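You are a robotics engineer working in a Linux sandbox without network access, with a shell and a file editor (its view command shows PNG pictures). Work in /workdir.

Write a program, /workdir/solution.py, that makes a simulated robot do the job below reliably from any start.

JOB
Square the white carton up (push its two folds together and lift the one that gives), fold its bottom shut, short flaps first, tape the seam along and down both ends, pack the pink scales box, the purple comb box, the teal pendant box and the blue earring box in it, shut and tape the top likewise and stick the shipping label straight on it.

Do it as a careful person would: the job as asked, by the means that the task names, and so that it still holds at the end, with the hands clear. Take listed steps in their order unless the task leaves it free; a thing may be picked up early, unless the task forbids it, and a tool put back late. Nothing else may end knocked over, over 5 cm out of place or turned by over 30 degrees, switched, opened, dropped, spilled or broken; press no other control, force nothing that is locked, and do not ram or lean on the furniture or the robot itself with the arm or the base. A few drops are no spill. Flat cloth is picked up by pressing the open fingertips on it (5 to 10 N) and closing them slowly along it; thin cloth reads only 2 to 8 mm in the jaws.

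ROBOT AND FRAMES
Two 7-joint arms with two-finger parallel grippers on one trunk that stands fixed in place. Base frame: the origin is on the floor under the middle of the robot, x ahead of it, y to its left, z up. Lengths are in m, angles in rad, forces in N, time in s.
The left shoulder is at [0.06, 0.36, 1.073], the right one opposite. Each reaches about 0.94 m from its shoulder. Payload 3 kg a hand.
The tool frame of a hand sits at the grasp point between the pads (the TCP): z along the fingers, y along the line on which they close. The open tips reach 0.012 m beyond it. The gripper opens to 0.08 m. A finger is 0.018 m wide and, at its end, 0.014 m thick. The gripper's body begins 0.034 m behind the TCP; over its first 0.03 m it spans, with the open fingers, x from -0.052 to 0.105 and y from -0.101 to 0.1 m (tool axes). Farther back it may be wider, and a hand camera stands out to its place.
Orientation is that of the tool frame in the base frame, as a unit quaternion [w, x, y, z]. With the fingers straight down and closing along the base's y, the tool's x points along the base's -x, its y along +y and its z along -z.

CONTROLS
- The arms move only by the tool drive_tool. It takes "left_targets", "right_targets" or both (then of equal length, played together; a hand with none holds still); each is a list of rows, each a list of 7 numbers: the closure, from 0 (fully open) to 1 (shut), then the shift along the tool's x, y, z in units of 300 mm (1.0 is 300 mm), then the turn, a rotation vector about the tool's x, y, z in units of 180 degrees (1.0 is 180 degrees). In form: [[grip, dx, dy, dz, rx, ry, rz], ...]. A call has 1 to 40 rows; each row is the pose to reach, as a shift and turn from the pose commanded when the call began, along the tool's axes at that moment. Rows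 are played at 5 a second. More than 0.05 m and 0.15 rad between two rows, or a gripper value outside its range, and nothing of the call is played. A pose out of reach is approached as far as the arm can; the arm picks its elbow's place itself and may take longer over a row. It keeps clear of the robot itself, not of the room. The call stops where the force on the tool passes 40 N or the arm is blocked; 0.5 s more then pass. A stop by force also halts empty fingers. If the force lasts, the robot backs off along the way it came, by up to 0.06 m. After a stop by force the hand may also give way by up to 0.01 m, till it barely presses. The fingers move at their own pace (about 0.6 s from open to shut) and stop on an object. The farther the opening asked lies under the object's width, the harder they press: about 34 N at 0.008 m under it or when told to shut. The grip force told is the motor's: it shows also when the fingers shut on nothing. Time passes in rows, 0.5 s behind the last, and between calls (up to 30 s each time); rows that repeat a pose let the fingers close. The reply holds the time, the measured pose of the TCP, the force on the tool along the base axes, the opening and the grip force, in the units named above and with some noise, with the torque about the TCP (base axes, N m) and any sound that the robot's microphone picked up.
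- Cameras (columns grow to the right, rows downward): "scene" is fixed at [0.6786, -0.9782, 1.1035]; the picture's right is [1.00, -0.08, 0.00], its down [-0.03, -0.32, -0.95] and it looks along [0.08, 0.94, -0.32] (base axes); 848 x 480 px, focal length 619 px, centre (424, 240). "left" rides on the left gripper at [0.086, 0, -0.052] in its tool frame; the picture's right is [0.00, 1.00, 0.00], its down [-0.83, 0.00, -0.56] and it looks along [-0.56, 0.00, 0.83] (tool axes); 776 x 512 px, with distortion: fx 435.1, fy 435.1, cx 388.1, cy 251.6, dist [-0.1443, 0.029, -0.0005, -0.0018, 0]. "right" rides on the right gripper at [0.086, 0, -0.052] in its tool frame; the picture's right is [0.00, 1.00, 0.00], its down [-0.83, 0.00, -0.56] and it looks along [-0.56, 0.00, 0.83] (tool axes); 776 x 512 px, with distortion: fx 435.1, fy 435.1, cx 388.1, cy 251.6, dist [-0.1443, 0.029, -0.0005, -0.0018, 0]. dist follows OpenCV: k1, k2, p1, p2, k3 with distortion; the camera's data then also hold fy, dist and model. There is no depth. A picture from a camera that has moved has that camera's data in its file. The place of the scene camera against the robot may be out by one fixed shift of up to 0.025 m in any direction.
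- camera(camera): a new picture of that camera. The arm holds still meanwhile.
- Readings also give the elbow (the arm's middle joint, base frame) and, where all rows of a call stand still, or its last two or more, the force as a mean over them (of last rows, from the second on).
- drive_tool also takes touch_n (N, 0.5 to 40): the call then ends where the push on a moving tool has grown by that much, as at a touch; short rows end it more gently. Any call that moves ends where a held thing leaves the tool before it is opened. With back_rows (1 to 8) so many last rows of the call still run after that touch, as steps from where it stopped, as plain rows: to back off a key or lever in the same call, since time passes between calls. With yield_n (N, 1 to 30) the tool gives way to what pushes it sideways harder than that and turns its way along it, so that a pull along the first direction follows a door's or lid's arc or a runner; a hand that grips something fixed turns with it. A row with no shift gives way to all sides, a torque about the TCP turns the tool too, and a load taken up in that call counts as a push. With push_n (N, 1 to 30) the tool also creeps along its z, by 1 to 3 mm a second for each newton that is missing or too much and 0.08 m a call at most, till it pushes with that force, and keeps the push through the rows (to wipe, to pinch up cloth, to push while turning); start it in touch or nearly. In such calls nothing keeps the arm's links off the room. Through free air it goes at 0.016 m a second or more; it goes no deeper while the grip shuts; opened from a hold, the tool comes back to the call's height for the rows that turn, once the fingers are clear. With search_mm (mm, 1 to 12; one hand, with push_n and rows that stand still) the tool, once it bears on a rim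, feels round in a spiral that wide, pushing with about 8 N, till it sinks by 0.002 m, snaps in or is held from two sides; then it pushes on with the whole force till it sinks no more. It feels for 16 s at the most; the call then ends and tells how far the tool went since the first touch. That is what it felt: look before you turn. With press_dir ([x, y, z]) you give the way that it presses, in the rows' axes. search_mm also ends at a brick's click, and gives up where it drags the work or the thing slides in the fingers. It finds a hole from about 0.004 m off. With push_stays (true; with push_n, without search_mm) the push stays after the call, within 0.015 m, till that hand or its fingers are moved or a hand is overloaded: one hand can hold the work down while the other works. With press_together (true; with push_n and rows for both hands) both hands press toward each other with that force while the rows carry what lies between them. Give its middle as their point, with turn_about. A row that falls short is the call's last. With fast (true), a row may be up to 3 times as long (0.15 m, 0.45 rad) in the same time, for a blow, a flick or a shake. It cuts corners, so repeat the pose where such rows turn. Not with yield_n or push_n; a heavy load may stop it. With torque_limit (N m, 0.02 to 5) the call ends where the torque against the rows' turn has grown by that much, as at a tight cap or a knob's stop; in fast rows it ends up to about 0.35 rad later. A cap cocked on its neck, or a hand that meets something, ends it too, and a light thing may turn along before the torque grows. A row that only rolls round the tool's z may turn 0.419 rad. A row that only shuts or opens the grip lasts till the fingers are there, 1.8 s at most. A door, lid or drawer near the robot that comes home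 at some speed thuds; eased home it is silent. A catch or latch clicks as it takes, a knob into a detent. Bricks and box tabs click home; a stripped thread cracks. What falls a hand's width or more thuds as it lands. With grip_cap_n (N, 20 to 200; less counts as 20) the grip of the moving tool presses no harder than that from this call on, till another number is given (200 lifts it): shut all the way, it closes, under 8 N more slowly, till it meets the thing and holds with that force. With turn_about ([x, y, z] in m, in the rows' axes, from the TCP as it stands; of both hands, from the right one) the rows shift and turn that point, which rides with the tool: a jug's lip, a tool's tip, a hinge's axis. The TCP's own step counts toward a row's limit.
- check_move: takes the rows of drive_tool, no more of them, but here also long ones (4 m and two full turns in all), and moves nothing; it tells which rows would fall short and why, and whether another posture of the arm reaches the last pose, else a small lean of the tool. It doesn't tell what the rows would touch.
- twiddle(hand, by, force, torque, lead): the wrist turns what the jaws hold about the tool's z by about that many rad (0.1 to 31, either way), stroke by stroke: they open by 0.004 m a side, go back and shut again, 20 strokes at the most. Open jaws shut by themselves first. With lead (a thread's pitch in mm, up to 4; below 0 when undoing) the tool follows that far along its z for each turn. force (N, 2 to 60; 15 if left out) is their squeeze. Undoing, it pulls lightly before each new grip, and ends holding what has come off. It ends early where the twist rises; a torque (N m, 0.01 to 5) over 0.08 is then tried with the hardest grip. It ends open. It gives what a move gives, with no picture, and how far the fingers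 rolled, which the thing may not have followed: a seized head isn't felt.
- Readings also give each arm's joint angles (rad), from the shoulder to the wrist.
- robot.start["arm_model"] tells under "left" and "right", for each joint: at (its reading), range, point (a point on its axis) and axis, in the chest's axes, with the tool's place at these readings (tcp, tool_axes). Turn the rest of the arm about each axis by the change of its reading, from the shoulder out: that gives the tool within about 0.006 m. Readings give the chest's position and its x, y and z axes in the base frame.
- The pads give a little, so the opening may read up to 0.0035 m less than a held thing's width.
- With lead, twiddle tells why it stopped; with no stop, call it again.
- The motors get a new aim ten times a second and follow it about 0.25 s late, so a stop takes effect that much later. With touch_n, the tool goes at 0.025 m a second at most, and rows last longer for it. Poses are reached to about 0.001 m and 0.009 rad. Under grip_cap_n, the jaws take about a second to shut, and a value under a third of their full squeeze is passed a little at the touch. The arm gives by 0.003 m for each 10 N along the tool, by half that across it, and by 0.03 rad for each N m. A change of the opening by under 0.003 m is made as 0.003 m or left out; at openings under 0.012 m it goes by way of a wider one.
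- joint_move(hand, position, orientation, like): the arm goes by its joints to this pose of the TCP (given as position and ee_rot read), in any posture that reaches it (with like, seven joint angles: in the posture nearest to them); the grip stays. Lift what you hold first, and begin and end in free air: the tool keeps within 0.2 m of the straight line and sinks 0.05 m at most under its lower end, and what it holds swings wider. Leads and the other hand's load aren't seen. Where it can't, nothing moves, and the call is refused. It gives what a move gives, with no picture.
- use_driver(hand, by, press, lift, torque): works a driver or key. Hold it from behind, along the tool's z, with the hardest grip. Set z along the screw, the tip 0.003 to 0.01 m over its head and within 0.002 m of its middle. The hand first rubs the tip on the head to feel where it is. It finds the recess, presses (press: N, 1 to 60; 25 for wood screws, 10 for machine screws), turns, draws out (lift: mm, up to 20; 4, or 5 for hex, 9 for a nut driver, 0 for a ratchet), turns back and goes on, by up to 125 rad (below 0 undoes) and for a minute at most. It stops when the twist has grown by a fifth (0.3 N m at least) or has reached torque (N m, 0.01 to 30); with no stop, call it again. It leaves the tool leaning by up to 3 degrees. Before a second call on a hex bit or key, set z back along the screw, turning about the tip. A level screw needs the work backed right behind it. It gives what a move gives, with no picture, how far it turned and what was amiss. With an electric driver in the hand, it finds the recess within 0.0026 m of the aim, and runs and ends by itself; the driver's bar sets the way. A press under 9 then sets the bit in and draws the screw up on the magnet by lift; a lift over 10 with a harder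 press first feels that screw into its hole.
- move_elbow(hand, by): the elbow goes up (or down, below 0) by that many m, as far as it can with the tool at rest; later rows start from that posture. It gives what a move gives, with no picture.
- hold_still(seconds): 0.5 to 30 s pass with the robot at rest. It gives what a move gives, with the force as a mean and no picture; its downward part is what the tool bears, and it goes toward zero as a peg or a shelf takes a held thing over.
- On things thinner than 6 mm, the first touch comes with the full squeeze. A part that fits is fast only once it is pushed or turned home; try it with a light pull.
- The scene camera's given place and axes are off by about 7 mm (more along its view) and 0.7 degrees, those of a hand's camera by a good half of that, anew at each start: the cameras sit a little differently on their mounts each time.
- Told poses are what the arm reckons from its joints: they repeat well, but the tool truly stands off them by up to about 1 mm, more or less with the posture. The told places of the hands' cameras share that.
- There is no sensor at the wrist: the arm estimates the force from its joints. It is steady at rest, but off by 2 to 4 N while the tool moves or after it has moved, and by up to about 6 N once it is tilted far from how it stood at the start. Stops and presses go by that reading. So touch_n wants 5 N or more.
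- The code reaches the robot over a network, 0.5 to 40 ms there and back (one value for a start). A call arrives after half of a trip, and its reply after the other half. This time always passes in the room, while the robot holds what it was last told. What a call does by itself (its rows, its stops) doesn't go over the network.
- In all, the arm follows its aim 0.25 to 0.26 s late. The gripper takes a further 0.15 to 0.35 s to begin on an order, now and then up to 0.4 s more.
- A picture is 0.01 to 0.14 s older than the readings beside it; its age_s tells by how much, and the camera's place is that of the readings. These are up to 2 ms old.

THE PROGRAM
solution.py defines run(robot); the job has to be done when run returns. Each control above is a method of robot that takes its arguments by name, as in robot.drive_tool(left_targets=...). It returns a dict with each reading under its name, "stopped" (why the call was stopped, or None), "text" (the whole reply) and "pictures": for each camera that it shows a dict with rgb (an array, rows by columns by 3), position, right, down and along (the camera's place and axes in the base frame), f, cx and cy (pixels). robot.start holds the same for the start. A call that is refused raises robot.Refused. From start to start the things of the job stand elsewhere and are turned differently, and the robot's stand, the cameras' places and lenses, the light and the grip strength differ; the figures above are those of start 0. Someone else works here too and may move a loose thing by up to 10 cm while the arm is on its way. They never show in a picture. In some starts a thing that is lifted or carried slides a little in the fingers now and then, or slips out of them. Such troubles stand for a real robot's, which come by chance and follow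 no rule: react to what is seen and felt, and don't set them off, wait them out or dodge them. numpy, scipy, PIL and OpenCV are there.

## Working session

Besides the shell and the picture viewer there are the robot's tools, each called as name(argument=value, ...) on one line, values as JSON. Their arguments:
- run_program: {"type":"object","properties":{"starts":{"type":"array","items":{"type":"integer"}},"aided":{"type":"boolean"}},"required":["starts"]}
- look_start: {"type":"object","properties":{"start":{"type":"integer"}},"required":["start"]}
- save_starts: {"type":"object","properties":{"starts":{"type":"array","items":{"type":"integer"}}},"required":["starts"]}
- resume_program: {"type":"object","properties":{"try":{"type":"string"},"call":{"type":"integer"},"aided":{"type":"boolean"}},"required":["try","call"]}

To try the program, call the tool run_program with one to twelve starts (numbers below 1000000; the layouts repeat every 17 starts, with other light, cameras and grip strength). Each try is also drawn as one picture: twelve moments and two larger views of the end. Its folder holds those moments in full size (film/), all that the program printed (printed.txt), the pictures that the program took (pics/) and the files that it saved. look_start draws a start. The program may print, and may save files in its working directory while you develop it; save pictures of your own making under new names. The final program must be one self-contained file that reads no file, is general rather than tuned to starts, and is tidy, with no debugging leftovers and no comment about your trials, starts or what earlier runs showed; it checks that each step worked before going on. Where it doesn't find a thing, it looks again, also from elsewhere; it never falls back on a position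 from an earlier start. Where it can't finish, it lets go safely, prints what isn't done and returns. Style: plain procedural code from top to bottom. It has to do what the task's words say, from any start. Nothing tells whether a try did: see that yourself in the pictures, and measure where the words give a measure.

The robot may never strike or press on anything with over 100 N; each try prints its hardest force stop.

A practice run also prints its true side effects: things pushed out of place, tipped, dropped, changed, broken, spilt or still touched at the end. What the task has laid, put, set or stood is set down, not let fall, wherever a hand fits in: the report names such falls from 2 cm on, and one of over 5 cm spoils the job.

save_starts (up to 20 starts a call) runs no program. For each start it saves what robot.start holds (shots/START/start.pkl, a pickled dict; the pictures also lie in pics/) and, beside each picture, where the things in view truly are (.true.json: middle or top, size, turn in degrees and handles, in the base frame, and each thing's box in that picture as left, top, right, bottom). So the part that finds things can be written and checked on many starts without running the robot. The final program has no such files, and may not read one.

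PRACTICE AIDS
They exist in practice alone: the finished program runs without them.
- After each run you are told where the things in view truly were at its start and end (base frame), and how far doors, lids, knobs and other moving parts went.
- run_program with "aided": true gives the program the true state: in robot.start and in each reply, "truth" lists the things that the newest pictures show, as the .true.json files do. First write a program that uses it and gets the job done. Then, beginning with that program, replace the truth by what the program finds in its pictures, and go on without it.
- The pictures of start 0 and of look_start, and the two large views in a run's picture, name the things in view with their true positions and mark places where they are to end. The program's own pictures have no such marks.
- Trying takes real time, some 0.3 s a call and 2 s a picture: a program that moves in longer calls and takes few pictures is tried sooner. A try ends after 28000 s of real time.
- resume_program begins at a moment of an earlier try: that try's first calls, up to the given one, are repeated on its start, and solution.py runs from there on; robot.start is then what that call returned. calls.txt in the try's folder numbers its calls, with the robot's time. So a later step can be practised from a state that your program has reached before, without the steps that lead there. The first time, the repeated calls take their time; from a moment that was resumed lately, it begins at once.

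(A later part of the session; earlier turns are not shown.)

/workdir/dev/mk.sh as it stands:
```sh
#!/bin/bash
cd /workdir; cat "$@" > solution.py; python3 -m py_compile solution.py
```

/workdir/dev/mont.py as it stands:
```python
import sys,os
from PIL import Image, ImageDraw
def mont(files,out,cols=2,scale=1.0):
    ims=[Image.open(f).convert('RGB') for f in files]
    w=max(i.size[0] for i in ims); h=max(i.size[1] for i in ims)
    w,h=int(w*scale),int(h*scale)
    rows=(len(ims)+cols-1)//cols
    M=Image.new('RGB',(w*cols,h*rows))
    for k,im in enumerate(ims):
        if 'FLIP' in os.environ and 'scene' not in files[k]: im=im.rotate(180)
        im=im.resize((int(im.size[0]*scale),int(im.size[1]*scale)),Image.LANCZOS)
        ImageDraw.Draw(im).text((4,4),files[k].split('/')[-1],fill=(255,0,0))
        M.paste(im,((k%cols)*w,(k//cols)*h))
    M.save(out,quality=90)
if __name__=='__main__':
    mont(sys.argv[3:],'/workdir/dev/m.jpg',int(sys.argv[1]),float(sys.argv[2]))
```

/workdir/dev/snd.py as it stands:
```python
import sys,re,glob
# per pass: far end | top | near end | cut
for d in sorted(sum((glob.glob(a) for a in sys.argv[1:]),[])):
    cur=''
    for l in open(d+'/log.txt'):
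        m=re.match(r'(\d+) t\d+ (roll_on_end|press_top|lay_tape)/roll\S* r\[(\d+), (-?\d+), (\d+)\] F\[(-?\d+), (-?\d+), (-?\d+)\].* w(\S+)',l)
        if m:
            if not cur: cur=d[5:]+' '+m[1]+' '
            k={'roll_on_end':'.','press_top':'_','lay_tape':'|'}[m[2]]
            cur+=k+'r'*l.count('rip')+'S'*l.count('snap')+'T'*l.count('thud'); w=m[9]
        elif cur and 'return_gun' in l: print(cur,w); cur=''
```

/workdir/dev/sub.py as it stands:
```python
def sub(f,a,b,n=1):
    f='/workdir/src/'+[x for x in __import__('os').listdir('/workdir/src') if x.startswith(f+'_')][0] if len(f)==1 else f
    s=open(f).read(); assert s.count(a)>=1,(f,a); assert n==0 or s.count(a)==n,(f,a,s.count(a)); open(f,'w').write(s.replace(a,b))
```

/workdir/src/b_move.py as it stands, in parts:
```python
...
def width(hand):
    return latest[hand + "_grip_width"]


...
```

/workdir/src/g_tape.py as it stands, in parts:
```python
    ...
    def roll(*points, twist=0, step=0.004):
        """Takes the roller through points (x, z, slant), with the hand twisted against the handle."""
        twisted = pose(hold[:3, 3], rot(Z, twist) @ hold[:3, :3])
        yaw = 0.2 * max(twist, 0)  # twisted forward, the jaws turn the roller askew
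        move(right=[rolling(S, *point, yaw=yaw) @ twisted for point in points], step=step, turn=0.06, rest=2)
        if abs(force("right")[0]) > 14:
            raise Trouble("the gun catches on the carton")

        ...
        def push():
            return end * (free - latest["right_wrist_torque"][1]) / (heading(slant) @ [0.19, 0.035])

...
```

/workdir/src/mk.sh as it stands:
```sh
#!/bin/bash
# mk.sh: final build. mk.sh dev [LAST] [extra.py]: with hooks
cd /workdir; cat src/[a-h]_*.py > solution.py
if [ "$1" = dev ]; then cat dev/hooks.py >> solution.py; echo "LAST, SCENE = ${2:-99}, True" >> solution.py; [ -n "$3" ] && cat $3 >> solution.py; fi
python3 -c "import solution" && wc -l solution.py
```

run_program(starts=[47,37,45], aided=true)

```text
start 47: the program ran to its end; ended at 950 s after 463 calls; force stops 0; side effects: none; picture: runs/092_start47/film.png
truly, at the start (base frame, m): white carton middle [0.725, -0.165, 0.742], turned -90.0 degrees; pink scales box middle [0.59, 0.014, 0.756], turned 118.0 degrees; white carton inside top [0.68, -0.165, 0.828], turned -90.0 degrees; purple comb box middle [0.746, 0.038, 0.752], turned 99.0 degrees; teal pendant box middle [0.628, 0.268, 0.754], turned -136.0 degrees; blue earring box middle [0.609, 0.157, 0.755], turned -46.0 degrees; shipping label middle [0.83, 0.07, 0.815], turned -90.0 degrees; white carton back bottom flap middle [0.631, -0.335, 0.752], turned to 0.0 degrees (shut 90.0, open 0.0); white carton front bottom flap middle [0.631, -0.165, 0.742], turned to 0.0 degrees (shut 90.0, open 0.0); white carton left bottom flap middle [0.635, -0.13, 0.749], turned to 0.0 degrees (shut 90.0, open 0.0); white carton right bottom flap middle [0.635, -0.37, 0.745], turned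 to -0.0 degrees (shut 90.0, open 0.0); white carton back wall middle [0.725, -0.335, 0.752], turned to 178.0 degrees (shut 90.0, open 0.0); white carton left wall middle [0.725, -0.13, 0.749], turned to 2.0 degrees (shut 90.0, open 0.0); white carton right wall middle [0.725, -0.37, 0.745], turned to 2.0 degrees (shut 90.0, open 0.0); white carton back top flap middle [0.819, -0.335, 0.752], turned to 0.0 degrees (shut 90.0, open 0.0); white carton front top flap middle [0.819, -0.165, 0.742], turned to 0.0 degrees (shut 90.0, open 0.0)
truly, at the end (base frame, m): white carton middle [0.642, -0.051, 0.876], turned 180.0 degrees; pink scales box middle [0.63, 0.042, 0.756], turned 157.0 degrees; white carton inside top [0.642, -0.138, 0.921], turned 180.0 degrees; purple comb box middle [0.746, 0.038, 0.752], turned 99.0 degrees; teal pendant box middle [0.628, 0.268, 0.754], turned -136.0 degrees; blue earring box middle [0.609, 0.157, 0.755], turned -46.0 degrees; shipping label middle [0.83, 0.07, 0.815], turned -90.0 degrees; white carton back wall middle [0.648, -0.225, 0.876], turned to 88.0 degrees (shut 90.0, open 0.0); white carton back bottom flap middle [0.648, -0.182, 0.927], turned to 89.6 degrees (shut 90.0, open 0.0); white carton front bottom flap middle [0.642, -0.094, 0.927], turned to 90.1 degrees (shut 90.0, open 0.0); teal tape gun middle [0.739, -0.576, 0.769], turned 3.0 degrees; white carton right bottom flap middle [0.567, -0.136, 0.923], turned to 89.8 degrees (shut 90.0, open 0.0); white carton back top flap middle [0.648, -0.224, 0.783], turned to 0.6 degrees (shut 90.0, open 0.0); white carton right wall middle [0.523, -0.138, 0.876], turned to 92.0 degrees (shut 90.0, open 0.0); label feeder middle [0.856, 0.07, 0.777], turned -90.0 degrees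; white carton left wall middle [0.767, -0.138, 0.876], turned to 92.0 degrees (shut 90.0, open 0.0)
truly, parts that move: white carton back bottom flap turns from 90 (shut) to 0 (open) degrees: 0 at the start, -1.4 to 89.9 on the way, 89.6 at the end; white carton front bottom flap turns from 90 (shut) to 0 (open) degrees: 0 at the start, -1.3 to 90.3 on the way, 90.1 at the end; white carton left bottom flap turns from 90 (shut) to 0 (open) degrees: 0 at the start, 0 to 157 on the way, 91.1 at the end; white carton right bottom flap turns from 90 (shut) to 0 (open) degrees: -0 at the start, -0 to 153.2 on the way, 89.8 at the end; white carton back wall turns from 90 (shut) to 0 (open) degrees: 178 at the start, 45 to 178 on the way, 88 at the end; white carton left wall turns from 90 (shut) to 0 (open) degrees: 2 at the start, 2 to 135 on the way, 92 at the end; white carton right wall turns from 90 (shut) to 0 (open) degrees: 2 at the start, 2 to 135 on the way, 92 at the end; white carton back top flap turns from 90 (shut) to 0 (open) degrees: 0 at the start, 0 to 1.2 on the way, 0.6 at the end

start 37: the program ran to its end; ended at 470 s after 231 calls; force stops 0; side effects: none; picture: runs/092_start37/film.png
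truly, at the start (base frame, m): white carton middle [0.704, -0.068, 0.742], turned -77.0 degrees; pink scales box middle [0.656, 0.133, 0.756], turned 73.0 degrees; white carton inside top [0.66, -0.078, 0.828], turned -77.0 degrees; purple comb box middle [0.778, 0.173, 0.752], turned -70.0 degrees; teal pendant box middle [0.65, 0.256, 0.754], turned -80.0 degrees; blue earring box middle [0.846, 0.347, 0.755], turned -12.0 degrees; shipping label middle [0.893, 0.134, 0.815], turned -108.0 degrees; white carton back bottom flap middle [0.65, -0.254, 0.752], turned to 0.0 degrees (shut 90.0, open 0.0); white carton front bottom flap middle [0.612, -0.089, 0.742], turned to 0.0 degrees (shut 90.0, open 0.0); white carton right bottom flap middle [0.662, -0.288, 0.745], turned to -0.0 degrees (shut 90.0, open 0.0); white carton left bottom flap middle [0.608, -0.054, 0.749], turned to 0.0 degrees (shut 90.0, open 0.0); white carton left wall middle [0.696, -0.034, 0.749], turned to 2.0 degrees (shut 90.0, open 0.0); white carton back wall middle [0.742, -0.233, 0.752], turned to 178.0 degrees (shut 90.0, open 0.0); white carton right wall middle [0.75, -0.268, 0.745], turned to 2.0 degrees (shut 90.0, open 0.0); white carton left top flap middle [0.783, -0.013, 0.749], turned to 0.0 degrees (shut 90.0, open 0.0); label feeder middle [0.918, 0.125, 0.777], turned -108.0 degrees
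truly, at the end (base frame, m): white carton middle [0.647, -0.05, 0.876], turned -179.0 degrees; pink scales box middle [0.676, 0.152, 0.756], turned 73.0 degrees; white carton inside top [0.648, -0.137, 0.921], turned -179.0 degrees; purple comb box middle [0.778, 0.173, 0.752], turned -70.0 degrees; teal pendant box middle [0.65, 0.256, 0.754], turned -80.0 degrees; blue earring box middle [0.846, 0.347, 0.755], turned -12.0 degrees; shipping label middle [0.893, 0.134, 0.815], turned -108.0 degrees; white carton back wall middle [0.652, -0.224, 0.876], turned to 89.1 degrees (shut 90.0, open 0.0); white carton back bottom flap middle [0.651, -0.181, 0.928], turned to 89.1 degrees (shut 90.0, open 0.0); white carton front bottom flap middle [0.647, -0.094, 0.928], turned to 89.3 degrees (shut 90.0, open 0.0); white carton right bottom flap middle [0.571, -0.138, 0.923], turned to 89.7 degrees (shut 90.0, open 0.0); white carton back top flap middle [0.652, -0.224, 0.783], turned to 0.4 degrees (shut 90.0, open 0.0); white carton right wall middle [0.528, -0.139, 0.876], turned to 90.9 degrees (shut 90.0, open 0.0); teal tape gun middle [0.869, -0.452, 0.769], turned 9.0 degrees
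truly, parts that move: white carton back bottom flap turns from 90 (shut) to 0 (open) degrees: 0 at the start, 0 to 89.6 on the way, 89.1 at the end; white carton front bottom flap turns from 90 (shut) to 0 (open) degrees: 0 at the start, 0 to 89.5 on the way, 89.3 at the end; white carton right bottom flap turns from 90 (shut) to 0 (open) degrees: -0 at the start, -0.1 to 151.5 on the way, 89.7 at the end; white carton left bottom flap turns from 90 (shut) to 0 (open) degrees: 0 at the start, 0 to 163.8 on the way, 95.3 at the end; white carton left wall turns from 90 (shut) to 0 (open) degrees: 2 at the start, 2 to 135 on the way, 90.9 at the end; white carton back wall turns from 90 (shut) to 0 (open) degrees: 178 at the start, 45 to 178 on the way, 89.1 at the end; white carton right wall turns from 90 (shut) to 0 (open) degrees: 2 at the start, 2 to 135 on the way, 90.9 at the end; white carton left top flap turns from 90 (shut) to 0 (open) degrees: 0 at the start, 0 to 0.1 on the way, 0.1 at the end

start 45: the program ran to its end; ended at 445 s after 213 calls; force stops 0; side effects: none; picture: runs/092_start45/film.png
truly, at the start (base frame, m): white carton middle [0.712, -0.223, 0.742], turned -78.0 degrees; pink scales box middle [0.608, 0.025, 0.756], turned 180.0 degrees; white carton inside top [0.668, -0.232, 0.828], turned -78.0 degrees; purple comb box middle [0.762, 0.02, 0.752], turned 103.0 degrees; teal pendant box middle [0.609, 0.192, 0.754], turned 171.0 degrees; blue earring box middle [0.723, 0.165, 0.755], turned 167.0 degrees; shipping label middle [0.875, 0.052, 0.815], turned -106.0 degrees; white carton back bottom flap middle [0.654, -0.408, 0.752], turned to 0.0 degrees (shut 90.0, open 0.0); white carton front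 bottom flap middle [0.62, -0.242, 0.742], turned to 0.0 degrees (shut 90.0, open 0.0); white carton right bottom flap middle [0.665, -0.442, 0.745], turned to -0.0 degrees (shut 90.0, open 0.0); white carton left bottom flap middle [0.616, -0.206, 0.749], turned to 0.0 degrees (shut 90.0, open 0.0); white carton back wall middle [0.746, -0.389, 0.752], turned to 178.0 degrees (shut 90.0, open 0.0); white carton left wall middle [0.705, -0.188, 0.749], turned to 2.0 degrees (shut 90.0, open 0.0); white carton back top flap middle [0.838, -0.37, 0.752], turned to 0.0 degrees (shut 90.0, open 0.0); white carton front top flap middle [0.804, -0.204, 0.742], turned to 0.0 degrees (shut 90.0, open 0.0); white carton left top flap middle [0.793, -0.17, 0.749], turned to 0.0 degrees (shut 90.0, open 0.0)
truly, at the end (base frame, m): white carton middle [0.646, -0.051, 0.876], turned -180.0 degrees; pink scales box middle [0.608, 0.025, 0.756], turned 180.0 degrees; white carton inside top [0.646, -0.138, 0.921], turned -180.0 degrees; purple comb box middle [0.821, 0.219, 0.752], turned 74.0 degrees; teal pendant box middle [0.609, 0.192, 0.754], turned 171.0 degrees; blue earring box middle [0.723, 0.165, 0.755], turned 167.0 degrees; shipping label middle [0.875, 0.052, 0.815], turned -106.0 degrees; white carton back wall middle [0.651, -0.225, 0.876], turned to 88.8 degrees (shut 90.0, open 0.0); white carton back bottom flap middle [0.65, -0.182, 0.928], turned to 89.3 degrees (shut 90.0, open 0.0); white carton front bottom flap middle [0.646, -0.094, 0.928], turned to 89.5 degrees (shut 90.0, open 0.0); white carton right bottom flap middle [0.57, -0.137, 0.923], turned to 89.7 degrees (shut 90.0, open 0.0); teal tape gun middle [0.724, -0.616, 0.769], turned -11.0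 degrees; white carton back top flap middle [0.651, -0.224, 0.783], turned to 0.9 degrees (shut 90.0, open 0.0); white carton right wall middle [0.526, -0.139, 0.876], turned to 91.2 degrees (shut 90.0, open 0.0); white carton left wall middle [0.77, -0.138, 0.876], turned to 91.2 degrees (shut 90.0, open 0.0)
truly, parts that move: white carton back bottom flap turns from 90 (shut) to 0 (open) degrees: 0 at the start, 0 to 89.9 on the way, 89.3 at the end; white carton front bottom flap turns from 90 (shut) to 0 (open) degrees: 0 at the start, 0 to 89.5 on the way, 89.5 at the end; white carton right bottom flap turns from 90 (shut) to 0 (open) degrees: -0 at the start, -0 to 150.2 on the way, 89.7 at the end; white carton left bottom flap turns from 90 (shut) to 0 (open) degrees: 0 at the start, 0 to 162.9 on the way, 94.8 at the end; white carton back wall turns from 90 (shut) to 0 (open) degrees: 178 at the start, 45 to 178 on the way, 88.8 at the end; white carton left wall turns from 90 (shut) to 0 (open) degrees: 2 at the start, 2 to 135 on the way, 91.2 at the end; white carton back top flap turns from 90 (shut) to 0 (open) degrees: 0 at the start, 0 to 1 on the way, 0.9 at the end; white carton front top flap turns from 90 (shut) to 0 (open) degrees: 0 at the start, -0.5 to 1 on the way, 0.4 at the end
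```

```bash
cd /workdir && python3 dev/snd.py runs/092_start47 runs/092_start37 runs/092_start45; python3 dev/near.py 'runs/092_*' | cut -c1-170; grep -E "  handle" runs/092_start*/log.txt | cut -c6-100 | head -24; python3 /tmp/st.py runs/092_start47
```

```text
092_start37 140 |.......r.....r..r...|________|_rrr__rrr|rrr|..........r....r........r..||S 30.0
092_start45 134 |......r.r..r.r.|___________|r_rrr__rrr_|rrr|......r.r...r.||S 22.2
092_start47 139 |....................r.r..r|___r|rr|_rrr__rrr_|rrr|...........r.........|S 30.2
092_start47 253 |.....................r.r..r|___r|r|_rrr_rrr_|rrr|...........r.........|S 30.5
092_start47 364 |....................r..|____|rS|_rrrr_rrr|rrr|........r......r...|S 30.0
092_start37 178 n 24 x 364 375 z 1045 T0 -0.30 dT 0.72 0.78 0.64 0.88 0.86 Fx 1 -7 w 29.8 rip 110000000100 gunyaw 4.0 cut ['203'] 202
092_start45 170 n 11 x 368 375 z 1044 T0 0.27 dT 0.60 0.43 0.68 0.72 0.75 Fx 1 -5 w 22.0 rip 110010 gunyaw 1.0 cut ['182'] 181
092_start47 182 n 20 x 368 372 z 1042 T0 0.44 dT 0.59 0.53 0.66 0.56 0.69 Fx -1 -7 w 30.0 rip 10000000 gunyaw -1.0 cut ['202'] 202
092_start47 296 n 20 x 370 374 z 1041 T0 0.38 dT 0.79 0.61 0.84 0.79 0.73 Fx 0 -5 w 30.2 rip 100000 gunyaw -1.0 cut ['316'] 316
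092_start47 405 n 17 x 369 368 z 1042 T0 0.78 dT 0.30 0.30 0.20 0.36 0.37 Fx -4 -6 w 30.0 rip 1001000 gunyaw -1.0 cut ['422'] 422
092_start37/log.txt:   handle [ -2.   0. -13.] 0.121 plate 11 [-40.  17.   5.]
092_start37/log.txt:   handle [ -2.   0. -14.] 0.167 plate 5 [-40.  17.   8.]
092_start37/log.txt:   handle [ -2.   0. -13.] 0.184 plate 11 [-41.  17.   7.]
092_start45/log.txt:   handle [-1.  0. -7.] 0.133 plate 9 [-40.  16.   5.]
092_start45/log.txt:   handle [-1.  0. -8.] 0.122 plate 6 [-40.  18.   4.]
092_start45/log.txt:   handle [-1.  0. -7.] 0.136 plate 9 [-40.  17.   4.]
092_start47/log.txt:   handle [-1.  0. -7.] 0.14 plate 6 [-44.  17.   6.]
092_start47/log.txt:   handle [0. 0. 0.] 0.257 plate 13 [-46.  18.  20.]
092_start47/log.txt:   handle [0. 0. 1.] 0.272 plate 16 [-46.  18.  19.]
092_start47/log.txt:   handle [-1.  0. -8.] 0.142 plate 6 [-43.  17.   6.]
092_start47/log.txt:   handle [0. 0. 0.] 0.25 plate 13 [-47.  18.  19.]
092_start47/log.txt:   handle [0. 0. 1.] 0.267 plate 16 [-46.  17.  19.]
092_start47/log.txt:   handle [-1.  0. -8.] 0.137 plate 5 [-43.  17.   5.]
092_start47/log.txt:   handle [-0.  0. -1.] 0.251 plate 13 [-46.  18.  18.]
092_start47/log.txt:   handle [0. 0. 0.] 0.261 plate 15 [-46.  17.  19.]
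runs/092_start47/v033_left_seam_taped.png [1.0, 0.5, 1.0]
runs/092_start47/v046_left_seam_taped.png [1.0, 0.5, 1.0]
runs/092_start47/v061_left_seam_taped.png [1.0, 1.0, 1.0]
```

```bash
cd /workdir; PYTHONPATH=dev python3 - <<'E'
from sub import sub
sub('g', """        for z in heights:
            for twist in np.arange(twist + 0.5, 32, 1.5):
                roll((x, z, slant), twist=-end * twist)
                if push() > 4.5 or width("right") > 0.031 or twist > 19:
                    break
""", """        for z in heights:
            for twist in np.arange(twist + 1, max(14, twist + 3), 1.5):
                roll((x, z, slant), twist=-end * twist)
                if push() > 4.5:
                    break
""")
E
src/mk.sh dev
```

```text
1377 solution.py
```

run_program(starts=[47,3,20,50], aided=true)

```text
start 47: the program ran to its end; ended at 2018 s after 1021 calls; force stops 0; side effects: none; picture: runs/093_start47/film.png
truly, at the start (base frame, m): white carton middle [0.725, -0.165, 0.742], turned -90.0 degrees; pink scales box middle [0.59, 0.014, 0.756], turned 118.0 degrees; white carton inside top [0.68, -0.165, 0.828], turned -90.0 degrees; purple comb box middle [0.746, 0.038, 0.752], turned 99.0 degrees; teal pendant box middle [0.628, 0.268, 0.754], turned -136.0 degrees; blue earring box middle [0.609, 0.157, 0.755], turned -46.0 degrees; shipping label middle [0.83, 0.07, 0.815], turned -90.0 degrees; white carton back bottom flap middle [0.631, -0.335, 0.752], turned to 0.0 degrees (shut 90.0, open 0.0); white carton front bottom flap middle [0.631, -0.165, 0.742], turned to 0.0 degrees (shut 90.0, open 0.0); white carton left bottom flap middle [0.635, -0.13, 0.749], turned to 0.0 degrees (shut 90.0, open 0.0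); white carton right bottom flap middle [0.635, -0.37, 0.745], turned to -0.0 degrees (shut 90.0, open 0.0); white carton back wall middle [0.725, -0.335, 0.752], turned to 178.0 degrees (shut 90.0, open 0.0); white carton left wall middle [0.725, -0.13, 0.749], turned to 2.0 degrees (shut 90.0, open 0.0); white carton right wall middle [0.725, -0.37, 0.745], turned to 2.0 degrees (shut 90.0, open 0.0); white carton back top flap middle [0.819, -0.335, 0.752], turned to 0.0 degrees (shut 90.0, open 0.0); white carton front top flap middle [0.819, -0.165, 0.742], turned to 0.0 degrees (shut 90.0, open 0.0)
truly, at the end (base frame, m): white carton middle [0.647, -0.051, 0.792], turned 0.0 degrees; shipping label middle [0.83, 0.07, 0.815], turned -90.0 degrees; white carton back top flap middle [0.643, -0.19, 0.869], turned to 53.5 degrees (shut 90.0, open 0.0); white carton right top flap middle [0.724, -0.137, 0.836], turned to 94.0 degrees (shut 90.0, open 0.0); white carton back wall middle [0.643, -0.225, 0.792], turned to 88.7 degrees (shut 90.0, open 0.0); white carton front top flap middle [0.647, -0.086, 0.869], turned to 53.5 degrees (shut 90.0, open 0.0); teal tape gun middle [0.722, -0.382, 0.789], turned -142.0 degrees; white carton back bottom flap middle [0.643, -0.182, 0.742], turned to 90.0 degrees (shut 90.0, open 0.0); white carton left top flap middle [0.566, -0.139, 0.838], turned to 91.0 degrees (shut 90.0, open 0.0); white carton front bottom flap middle [0.647, -0.095, 0.742], turned to 90.0 degrees (shut 90.0, open 0.0); white carton left wall middle [0.523, -0.138, 0.792], turned to 91.3 degrees (shut 90.0, open 0.0); carton leaflet middle [1.089, -0.25, 0.873], turned -90.0 degrees; label feeder middle [0.856, 0.07, 0.777], turned -90.0 degrees
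truly, parts that move: white carton back bottom flap turns from 90 (shut) to 0 (open) degrees: 0 at the start, 0 to 90 on the way, 90 at the end; white carton front bottom flap turns from 90 (shut) to 0 (open) degrees: 0 at the start, 0 to 90.1 on the way, 90 at the end; white carton left bottom flap turns from 90 (shut) to 0 (open) degrees: 0 at the start, 0 to 156.4 on the way, 89.7 at the end; white carton right bottom flap turns from 90 (shut) to 0 (open) degrees: -0 at the start, -0 to 153.6 on the way, 89.7 at the end; white carton back wall turns from 90 (shut) to 0 (open) degrees: 178 at the start, 45 to 178 on the way, 88.7 at the end; white carton left wall turns from 90 (shut) to 0 (open) degrees: 2 at the start, 2 to 135 on the way, 91.3 at the end; white carton right wall turns from 90 (shut) to 0 (open) degrees: 2 at the start, 2 to 135 on the way, 91.3 at the end; white carton back top flap turns from 90 (shut) to 0 (open) degrees: 0 at the start, -0.2 to 90.3 on the way, 53.5 at the end
Laying the gun down, because the gun has slid in the fingers.
Laying the gun down, because a held thing slipped out of the fingers.
The tape gun is not back yet, because the tape gun could not be grasped.
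The tape gun is not back yet, because the tape gun could not be grasped.
The tape gun is not back yet, because the tape gun could not be grasped.
The tape gun is not back yet, because the tape gun could not be grasped.
The tape gun is not back yet, because the tape gun could not be grasped.
The tape gun is not back yet, because the tape gun could not be grasped.
TROUBLE tape the top the tape gun could not be laid back

start 3: the program ran to its end; ended at 1359 s after 647 calls; force stops 0; side effects: none; picture: runs/093_start3/film.png
truly, at the start (base frame, m): white carton middle [0.704, -0.068, 0.742], turned -77.0 degrees; pink scales box middle [0.656, 0.133, 0.756], turned 73.0 degrees; white carton inside top [0.66, -0.078, 0.828], turned -77.0 degrees; purple comb box middle [0.778, 0.173, 0.752], turned -70.0 degrees; teal pendant box middle [0.65, 0.256, 0.754], turned -80.0 degrees; blue earring box middle [0.846, 0.347, 0.755], turned -12.0 degrees; shipping label middle [0.893, 0.134, 0.815], turned -108.0 degrees; white carton front bottom flap middle [0.612, -0.089, 0.742], turned to 0.0 degrees (shut 90.0, open 0.0); white carton left bottom flap middle [0.608, -0.054, 0.749], turned to 0.0 degrees (shut 90.0, open 0.0); white carton back bottom flap middle [0.65, -0.254, 0.752], turned to 0.0 degrees (shut 90.0, open 0.0); white carton left wall middle [0.696, -0.034, 0.749], turned to 2.0 degrees (shut 90.0, open 0.0); white carton back wall middle [0.742, -0.233, 0.752], turned to 178.0 degrees (shut 90.0, open 0.0); white carton right bottom flap middle [0.662, -0.288, 0.745], turned to -0.0 degrees (shut 90.0, open 0.0); white carton right wall middle [0.75, -0.268, 0.745], turned to 2.0 degrees (shut 90.0, open 0.0); white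 carton left top flap middle [0.783, -0.013, 0.749], turned to 0.0 degrees (shut 90.0, open 0.0); white carton front top flap middle [0.795, -0.047, 0.742], turned to 0.0 degrees (shut 90.0, open 0.0)
truly, at the end (base frame, m): white carton middle [0.641, -0.052, 0.792], turned 1.0 degrees; shipping label middle [0.644, -0.098, 0.845], turned -88.0 degrees; white carton back top flap middle [0.641, -0.182, 0.843], turned to 90.2 degrees (shut 90.0, open 0.0); white carton back wall middle [0.642, -0.225, 0.792], turned to 89.0 degrees (shut 90.0, open 0.0); white carton front top flap middle [0.642, -0.095, 0.843], turned to 90.3 degrees (shut 90.0, open 0.0); white carton left top flap middle [0.563, -0.141, 0.837], turned to 93.1 degrees (shut 90.0, open 0.0); white carton right top flap middle [0.72, -0.136, 0.839], turned to 90.8 degrees (shut 90.0, open 0.0); teal tape gun middle [0.87, -0.458, 0.769], turned 9.0 degrees; white carton left wall middle [0.52, -0.142, 0.792], turned to 91.0 degrees (shut 90.0, open 0.0)
truly, parts that move: white carton front bottom flap turns from 90 (shut) to 0 (open) degrees: 0 at the start, 0 to 90 on the way, 90 at the end; white carton left bottom flap turns from 90 (shut) to 0 (open) degrees: 0 at the start, 0 to 157.2 on the way, 89.7 at the end; white carton back bottom flap turns from 90 (shut) to 0 (open) degrees: 0 at the start, 0 to 90.1 on the way, 90 at the end; white carton left wall turns from 90 (shut) to 0 (open) degrees: 2 at the start, 2 to 135 on the way, 91 at the end; white carton back wall turns from 90 (shut) to 0 (open) degrees: 178 at the start, 45 to 178 on the way, 89 at the end; white carton right bottom flap turns from 90 (shut) to 0 (open) degrees: -0 at the start, -0.1 to 159.4 on the way,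 89.7 at the end; white carton right wall turns from 90 (shut) to 0 (open) degrees: 2 at the start, 2 to 135 on the way, 91 at the end; white carton left top flap turns from 90 (shut) to 0 (open) degrees: 0 at the start, 0 to 160.1 on the way, 93.1 at the end
Laying the gun down, because the gun has slid in the fingers.
Laying the gun down, because the gun has slid in the fingers.
The tape gun is not back yet, because a held thing slipped out of the fingers.

start 20: the program ran to its end; ended at 24 s after 16 calls; force stops 1, the hardest at 40 N; side effects: parcel scales is still touched; picture: runs/093_start20/film.png
truly, at the start (base frame, m): white carton middle [0.704, -0.068, 0.742], turned -77.0 degrees; pink scales box middle [0.656, 0.133, 0.756], turned 73.0 degrees; white carton inside top [0.66, -0.078, 0.828], turned -77.0 degrees; purple comb box middle [0.778, 0.173, 0.752], turned -70.0 degrees; teal pendant box middle [0.65, 0.256, 0.754], turned -80.0 degrees; blue earring box middle [0.846, 0.347, 0.755], turned -12.0 degrees; shipping label middle [0.893, 0.134, 0.815], turned -108.0 degrees; white carton back bottom flap middle [0.65, -0.254, 0.752], turned to 0.0 degrees (shut 90.0, open 0.0); white carton right bottom flap middle [0.662, -0.288, 0.745], turned to -0.0 degrees (shut 90.0, open 0.0); white carton front bottom flap middle [0.612, -0.089, 0.742], turned to 0.0 degrees (shut 90.0, open 0.0); white carton left bottom flap middle [0.608, -0.054, 0.749], turned to 0.0 degrees (shut 90.0, open 0.0); white carton back wall middle [0.742, -0.233, 0.752], turned to 178.0 degrees (shut 90.0, open 0.0); white carton right wall middle [0.75, -0.268, 0.745], turned to 2.0 degrees (shut 90.0, open 0.0); white carton left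 wall middle [0.696, -0.034, 0.749], turned to 2.0 degrees (shut 90.0, open 0.0); white carton back top flap middle [0.833, -0.212, 0.752], turned to 0.0 degrees (shut 90.0, open 0.0); white carton right top flap middle [0.837, -0.247, 0.745], turned to -0.0 degrees (shut 90.0, open 0.0)
truly, at the end (base frame, m): white carton middle [0.704, -0.068, 0.742], turned -77.0 degrees; pink scales box middle [0.656, 0.133, 0.756], turned 73.0 degrees; white carton inside top [0.66, -0.078, 0.828], turned -77.0 degrees; purple comb box middle [0.778, 0.173, 0.752], turned -70.0 degrees; teal pendant box middle [0.65, 0.256, 0.754], turned -80.0 degrees; blue earring box middle [0.846, 0.347, 0.755], turned -12.0 degrees; shipping label middle [0.893, 0.134, 0.815], turned -108.0 degrees; white carton left wall middle [0.696, -0.034, 0.749], turned to 2.0 degrees (shut 90.0, open 0.0); white carton left bottom flap middle [0.608, -0.054, 0.749], turned to 0.0 degrees (shut 90.0, open 0.0); white carton left top flap middle [0.783, -0.013, 0.749], turned to 0.0 degrees (shut 90.0, open 0.0); white carton front bottom flap middle [0.612, -0.089, 0.742], turned to 0.0 degrees (shut 90.0, open 0.0); white carton front top flap middle [0.795, -0.047, 0.742], turned to 0.0 degrees (shut 90.0, open 0.0); label feeder middle [0.918, 0.125, 0.777], turned -108.0 degrees; white carton back bottom flap middle [0.65, -0.254, 0.752], turned to 0.0 degrees (shut 90.0, open 0.0); white carton right bottom flap middle [0.662, -0.288, 0.745], turned to -0.0 degrees (shut 90.0, open 0.0); white carton back wall middle [0.742, -0.233, 0.752], turned to 178.0 degrees (shut 90.0, open 0.0)
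truly, parts that move: white carton back bottom flap turns from 90 (shut) to 0 (open) degrees: 0 at the start, 0 to 0 on the way, 0 at the end; white carton right bottom flap turns from 90 (shut) to 0 (open) degrees: -0 at the start, -0 to -0 on the way, -0 at the end; white carton front bottom flap turns from 90 (shut) to 0 (open) degrees: 0 at the start, 0 to 0 on the way, 0 at the end; white carton left bottom flap turns from 90 (shut) to 0 (open) degrees: 0 at the start, 0 to 0 on the way, 0 at the end; white carton back wall turns from 90 (shut) to 0 (open) degrees: 178 at the start, 178 to 178 on the way, 178 at the end; white carton right wall turns from 90 (shut) to 0 (open) degrees: 2 at the start, 2 to 2 on the way, 2 at the end; white carton left wall turns from 90 (shut) to 0 (open) degrees: 2 at the start, 2 to 2 on the way, 2 at the end; white carton back top flap turns from 90 (shut) to 0 (open) degrees: 0 at the start, 0 to 0 on the way, 0 at the end
TROUBLE square the carton up the arm stopped: stopped in row 1 (left hand): the force on the tool passed its limit at 40 N (the readings are from after the stop); the commanded pose is now the measured one

start 50: the program ran to its end; ended at 1037 s after 485 calls; force stops 0; side effects: none; picture: runs/093_start50/film.png
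truly, at the start (base frame, m): white carton middle [0.707, -0.13, 0.742], turned -75.0 degrees; pink scales box middle [0.647, 0.139, 0.756], turned -4.0 degrees; white carton inside top [0.664, -0.142, 0.828], turned -75.0 degrees; purple comb box middle [0.774, 0.142, 0.752], turned 174.0 degrees; teal pendant box middle [0.651, 0.248, 0.754], turned 67.0 degrees; blue earring box middle [0.745, 0.227, 0.755], turned -98.0 degrees; shipping label middle [0.907, 0.106, 0.815], turned -121.0 degrees; white carton back bottom flap middle [0.662, -0.319, 0.752], turned to 0.0 degrees (shut 90.0, open 0.0); white carton front bottom flap middle [0.617, -0.155, 0.742], turned to 0.0 degrees (shut 90.0, open 0.0); white carton left bottom flap middle [0.611, -0.12, 0.749], turned to 0.0 degrees (shut 90.0, open 0.0); white carton right bottom flap middle [0.675, -0.352, 0.745], turned to -0.0 degrees (shut 90.0, open 0.0); white carton back wall middle [0.752, -0.294, 0.752], turned to 178.0 degrees (shut 90.0, open 0.0); white carton left wall middle [0.698, -0.096, 0.749], turned to 2.0 degrees (shut 90.0, open 0.0); white carton right wall middle [0.762, -0.328, 0.745], turned to 2.0 degrees (shut 90.0, open 0.0); white carton back top flap middle [0.843, -0.269, 0.752], turned to 0.0 degrees (shut 90.0, open 0.0); white carton front top flap middle [0.797, -0.105, 0.742], turned to 0.0 degrees (shut 90.0, open 0.0)
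truly, at the end (base frame, m): white carton middle [0.641, -0.052, 0.792], turned 2.0 degrees; shipping label middle [0.645, -0.1, 0.847], turned -89.0 degrees; white carton back top flap middle [0.64, -0.183, 0.845], turned to 87.8 degrees (shut 90.0, open 0.0); white carton back wall middle [0.642, -0.226, 0.792], turned to 88.1 degrees (shut 90.0, open 0.0); white carton front top flap middle [0.643, -0.096, 0.845], turned to 87.8 degrees (shut 90.0, open 0.0); teal tape gun middle [0.806, -0.484, 0.769], turned 5.0 degrees; white carton left top flap middle [0.563, -0.144, 0.838], turned to 91.3 degrees (shut 90.0, open 0.0); white carton right top flap middle [0.72, -0.135, 0.838], turned to 92.1 degrees (shut 90.0, open 0.0); white carton left wall middle [0.52, -0.144, 0.792], turned to 91.9 degrees (shut 90.0, open 0.0)
truly, parts that move: white carton back bottom flap turns from 90 (shut) to 0 (open) degrees: 0 at the start, 0 to 90.3 on the way, 90 at the end; white carton front bottom flap turns from 90 (shut) to 0 (open) degrees: 0 at the start, 0 to 90.3 on the way, 90 at the end; white carton left bottom flap turns from 90 (shut) to 0 (open) degrees: 0 at the start, 0 to 162 on the way, 89.9 at the end; white carton right bottom flap turns from 90 (shut) to 0 (open) degrees: -0 at the start, -0.1 to 151.8 on the way, 89.9 at the end; white carton back wall turns from 90 (shut) to 0 (open) degrees: 178 at the start, 45 to 178 on the way, 88.1 at the end; white carton left wall turns from 90 (shut) to 0 (open) degrees: 2 at the start, 2 to 135 on the way, 91.9 at the end; white carton right wall turns from 90 (shut) to 0 (open) degrees: 2 at the start, 2 to 135 on the way, 91.9 at the end; white carton back top flap turns from 90 (shut) to 0 (open) degrees: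 0 at the start, 0 to 88.1 on the way, 87.8 at the end
```

```bash
cd /workdir && python3 dev/snd.py runs/093_start47 runs/093_start3 runs/093_start50; tail -14 runs/093_start20/log.txt | cut -c1-260; grep -nE "held thing left" -A1 runs/093_start47/log.txt runs/093_start3/log.txt | cut -c1-150
```

```text
093_start3 243 |......r...r.......r.|________r|rr_rrr__rrr|rrr|.......r........r..r..||S 28.6
093_start3 503 |......rrrSS.rS..r..r....|_______r|rr_rrr_r_rrr_|rrr|..........r......r.rS.r||S 28.1
093_start47 159 |...............r..r....r.|__r|rr|_rrr_rrr_|rrr|...................|S 30.0
093_start47 266 |..............r.r....r|___r|rr|_rrr_rrr_|rrr|...........r.....r....|S 31.2
093_start47 526 |..............r..rS.....|__||_S__||..................||||| 28.8
093_start47 648 |.............r...rS......|___||_S_||......................||||| 29.7
093_start50 104 |.......r..r..r.|__________r|rr_rrr__rrr|rrr|....r.r..r.||S 22.9
093_start50 372 |......r..r..r.r.|_________|rr_rrr_r_rrr|rr|......r..r..r|rrSS 23.2
   pic v001_scene_step1
8 t17 drag_box/grip:169 l[620, 120, 1080] F[0, 3, 0] T0.00 w19.6 e31,137
9 t20 hover/travel:198 l[655, 134, 824] F[-2, 2, 2] T-0.22 w19.6 e29,128
   pic v002_left_hover
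   see pink True 1.00 [0.6563 0.1332] 72.9 err [0 0 0] -0 0.3s
11 t22 clear_boxes/drag_box:616 l[656, 134, 794] F[0, 2, 2] T0.02 w19.6 e28,127
12 t24 clear_boxes/drag_box:617 l[656, 134, 785] F[0, 3, 0] T0.07 w19.6 e28,126 TOUCH
13 t24 clear_boxes/drag_box:619 l[655, 134, 785] F[-1, 3, -1] T-0.01 w19.6 e28,126 stops so far: 1, the hardest at 40 N stopped in row 1 (left hand): the force on the tool passed its limit at 40 N (the readings are from after the stop); the commanded pose is n
TROUBLE the arm stopped: stopped in row 1 (left hand): the force on the tool passed its limit at 40 N (the readings are from after the stop); the commanded pose is now the measured one [('square_up', 837), ('<genexpr>', 837), ('press_folds', 818), ('lay_out', 
[[0.272, 0.695, 0.093, 1.852, -0.105, 0.597, 0.428], [0.164, 0.056, 0.014, 1.974, -0.002, 1.112, 0.178]] [[0.3141, 0.2811, 1.2628], [0.1589, -0.3429, 1.384]]
PRINT TROUBLE square the carton up the arm stopped: stopped in row 1 (left hand): the force on the tool passed its limit at 40 N (the readings are from after the stop); the commanded pose is now the measured one
   pic v003_scene_trouble
   pic v004_left_trouble
   pic v005_right_trouble
runs/093_start47/log.txt:1379:772 t1603 tape_seam/bring_gun:1035 r[724, -433, 960] F[-1, 0, -4] T0.26 w0.0 e-49,122 stopped in row 5 (right hand): the
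runs/093_start47/log.txt-1380-     = C[.647 -.051 .792] y0.0 t90 Bb=90 Bt=84 ft=85 lt=91 lw=91 rb=90 rt=94; gun[.722 -.382 .789] y-142.0 t90
--
runs/093_start3/log.txt:621:371 t782 stow_box/travel:198 l[658, 136, 920] F[1, 0, -2] T0.17 w22.4 e23,132 stopped in row 5 (left hand): the held thing
runs/093_start3/log.txt-622-     = pink[.662 .142 .756] y35.0 t0
--
runs/093_start3/log.txt:964:566 t1181 return_gun/put_gun_back:1000 r[799, -472, 798] F[-3, 0, 1] T-0.20 w0.0 e-43,119 stopped in row 18 (right hand): 
runs/093_start3/log.txt-965-     = gun[.848 -.475 .769] y-27.0 t0
```

```bash
cd /workdir && python3 dev/mont.py 2 0.75 runs/093_start20/v*hover.png runs/093_start20/v*scene_trouble.png runs/093_start20/v*left_trouble.png $(ls runs/093_start47/v*right_locate.png | tail -1)
```

```text
(no output)
```

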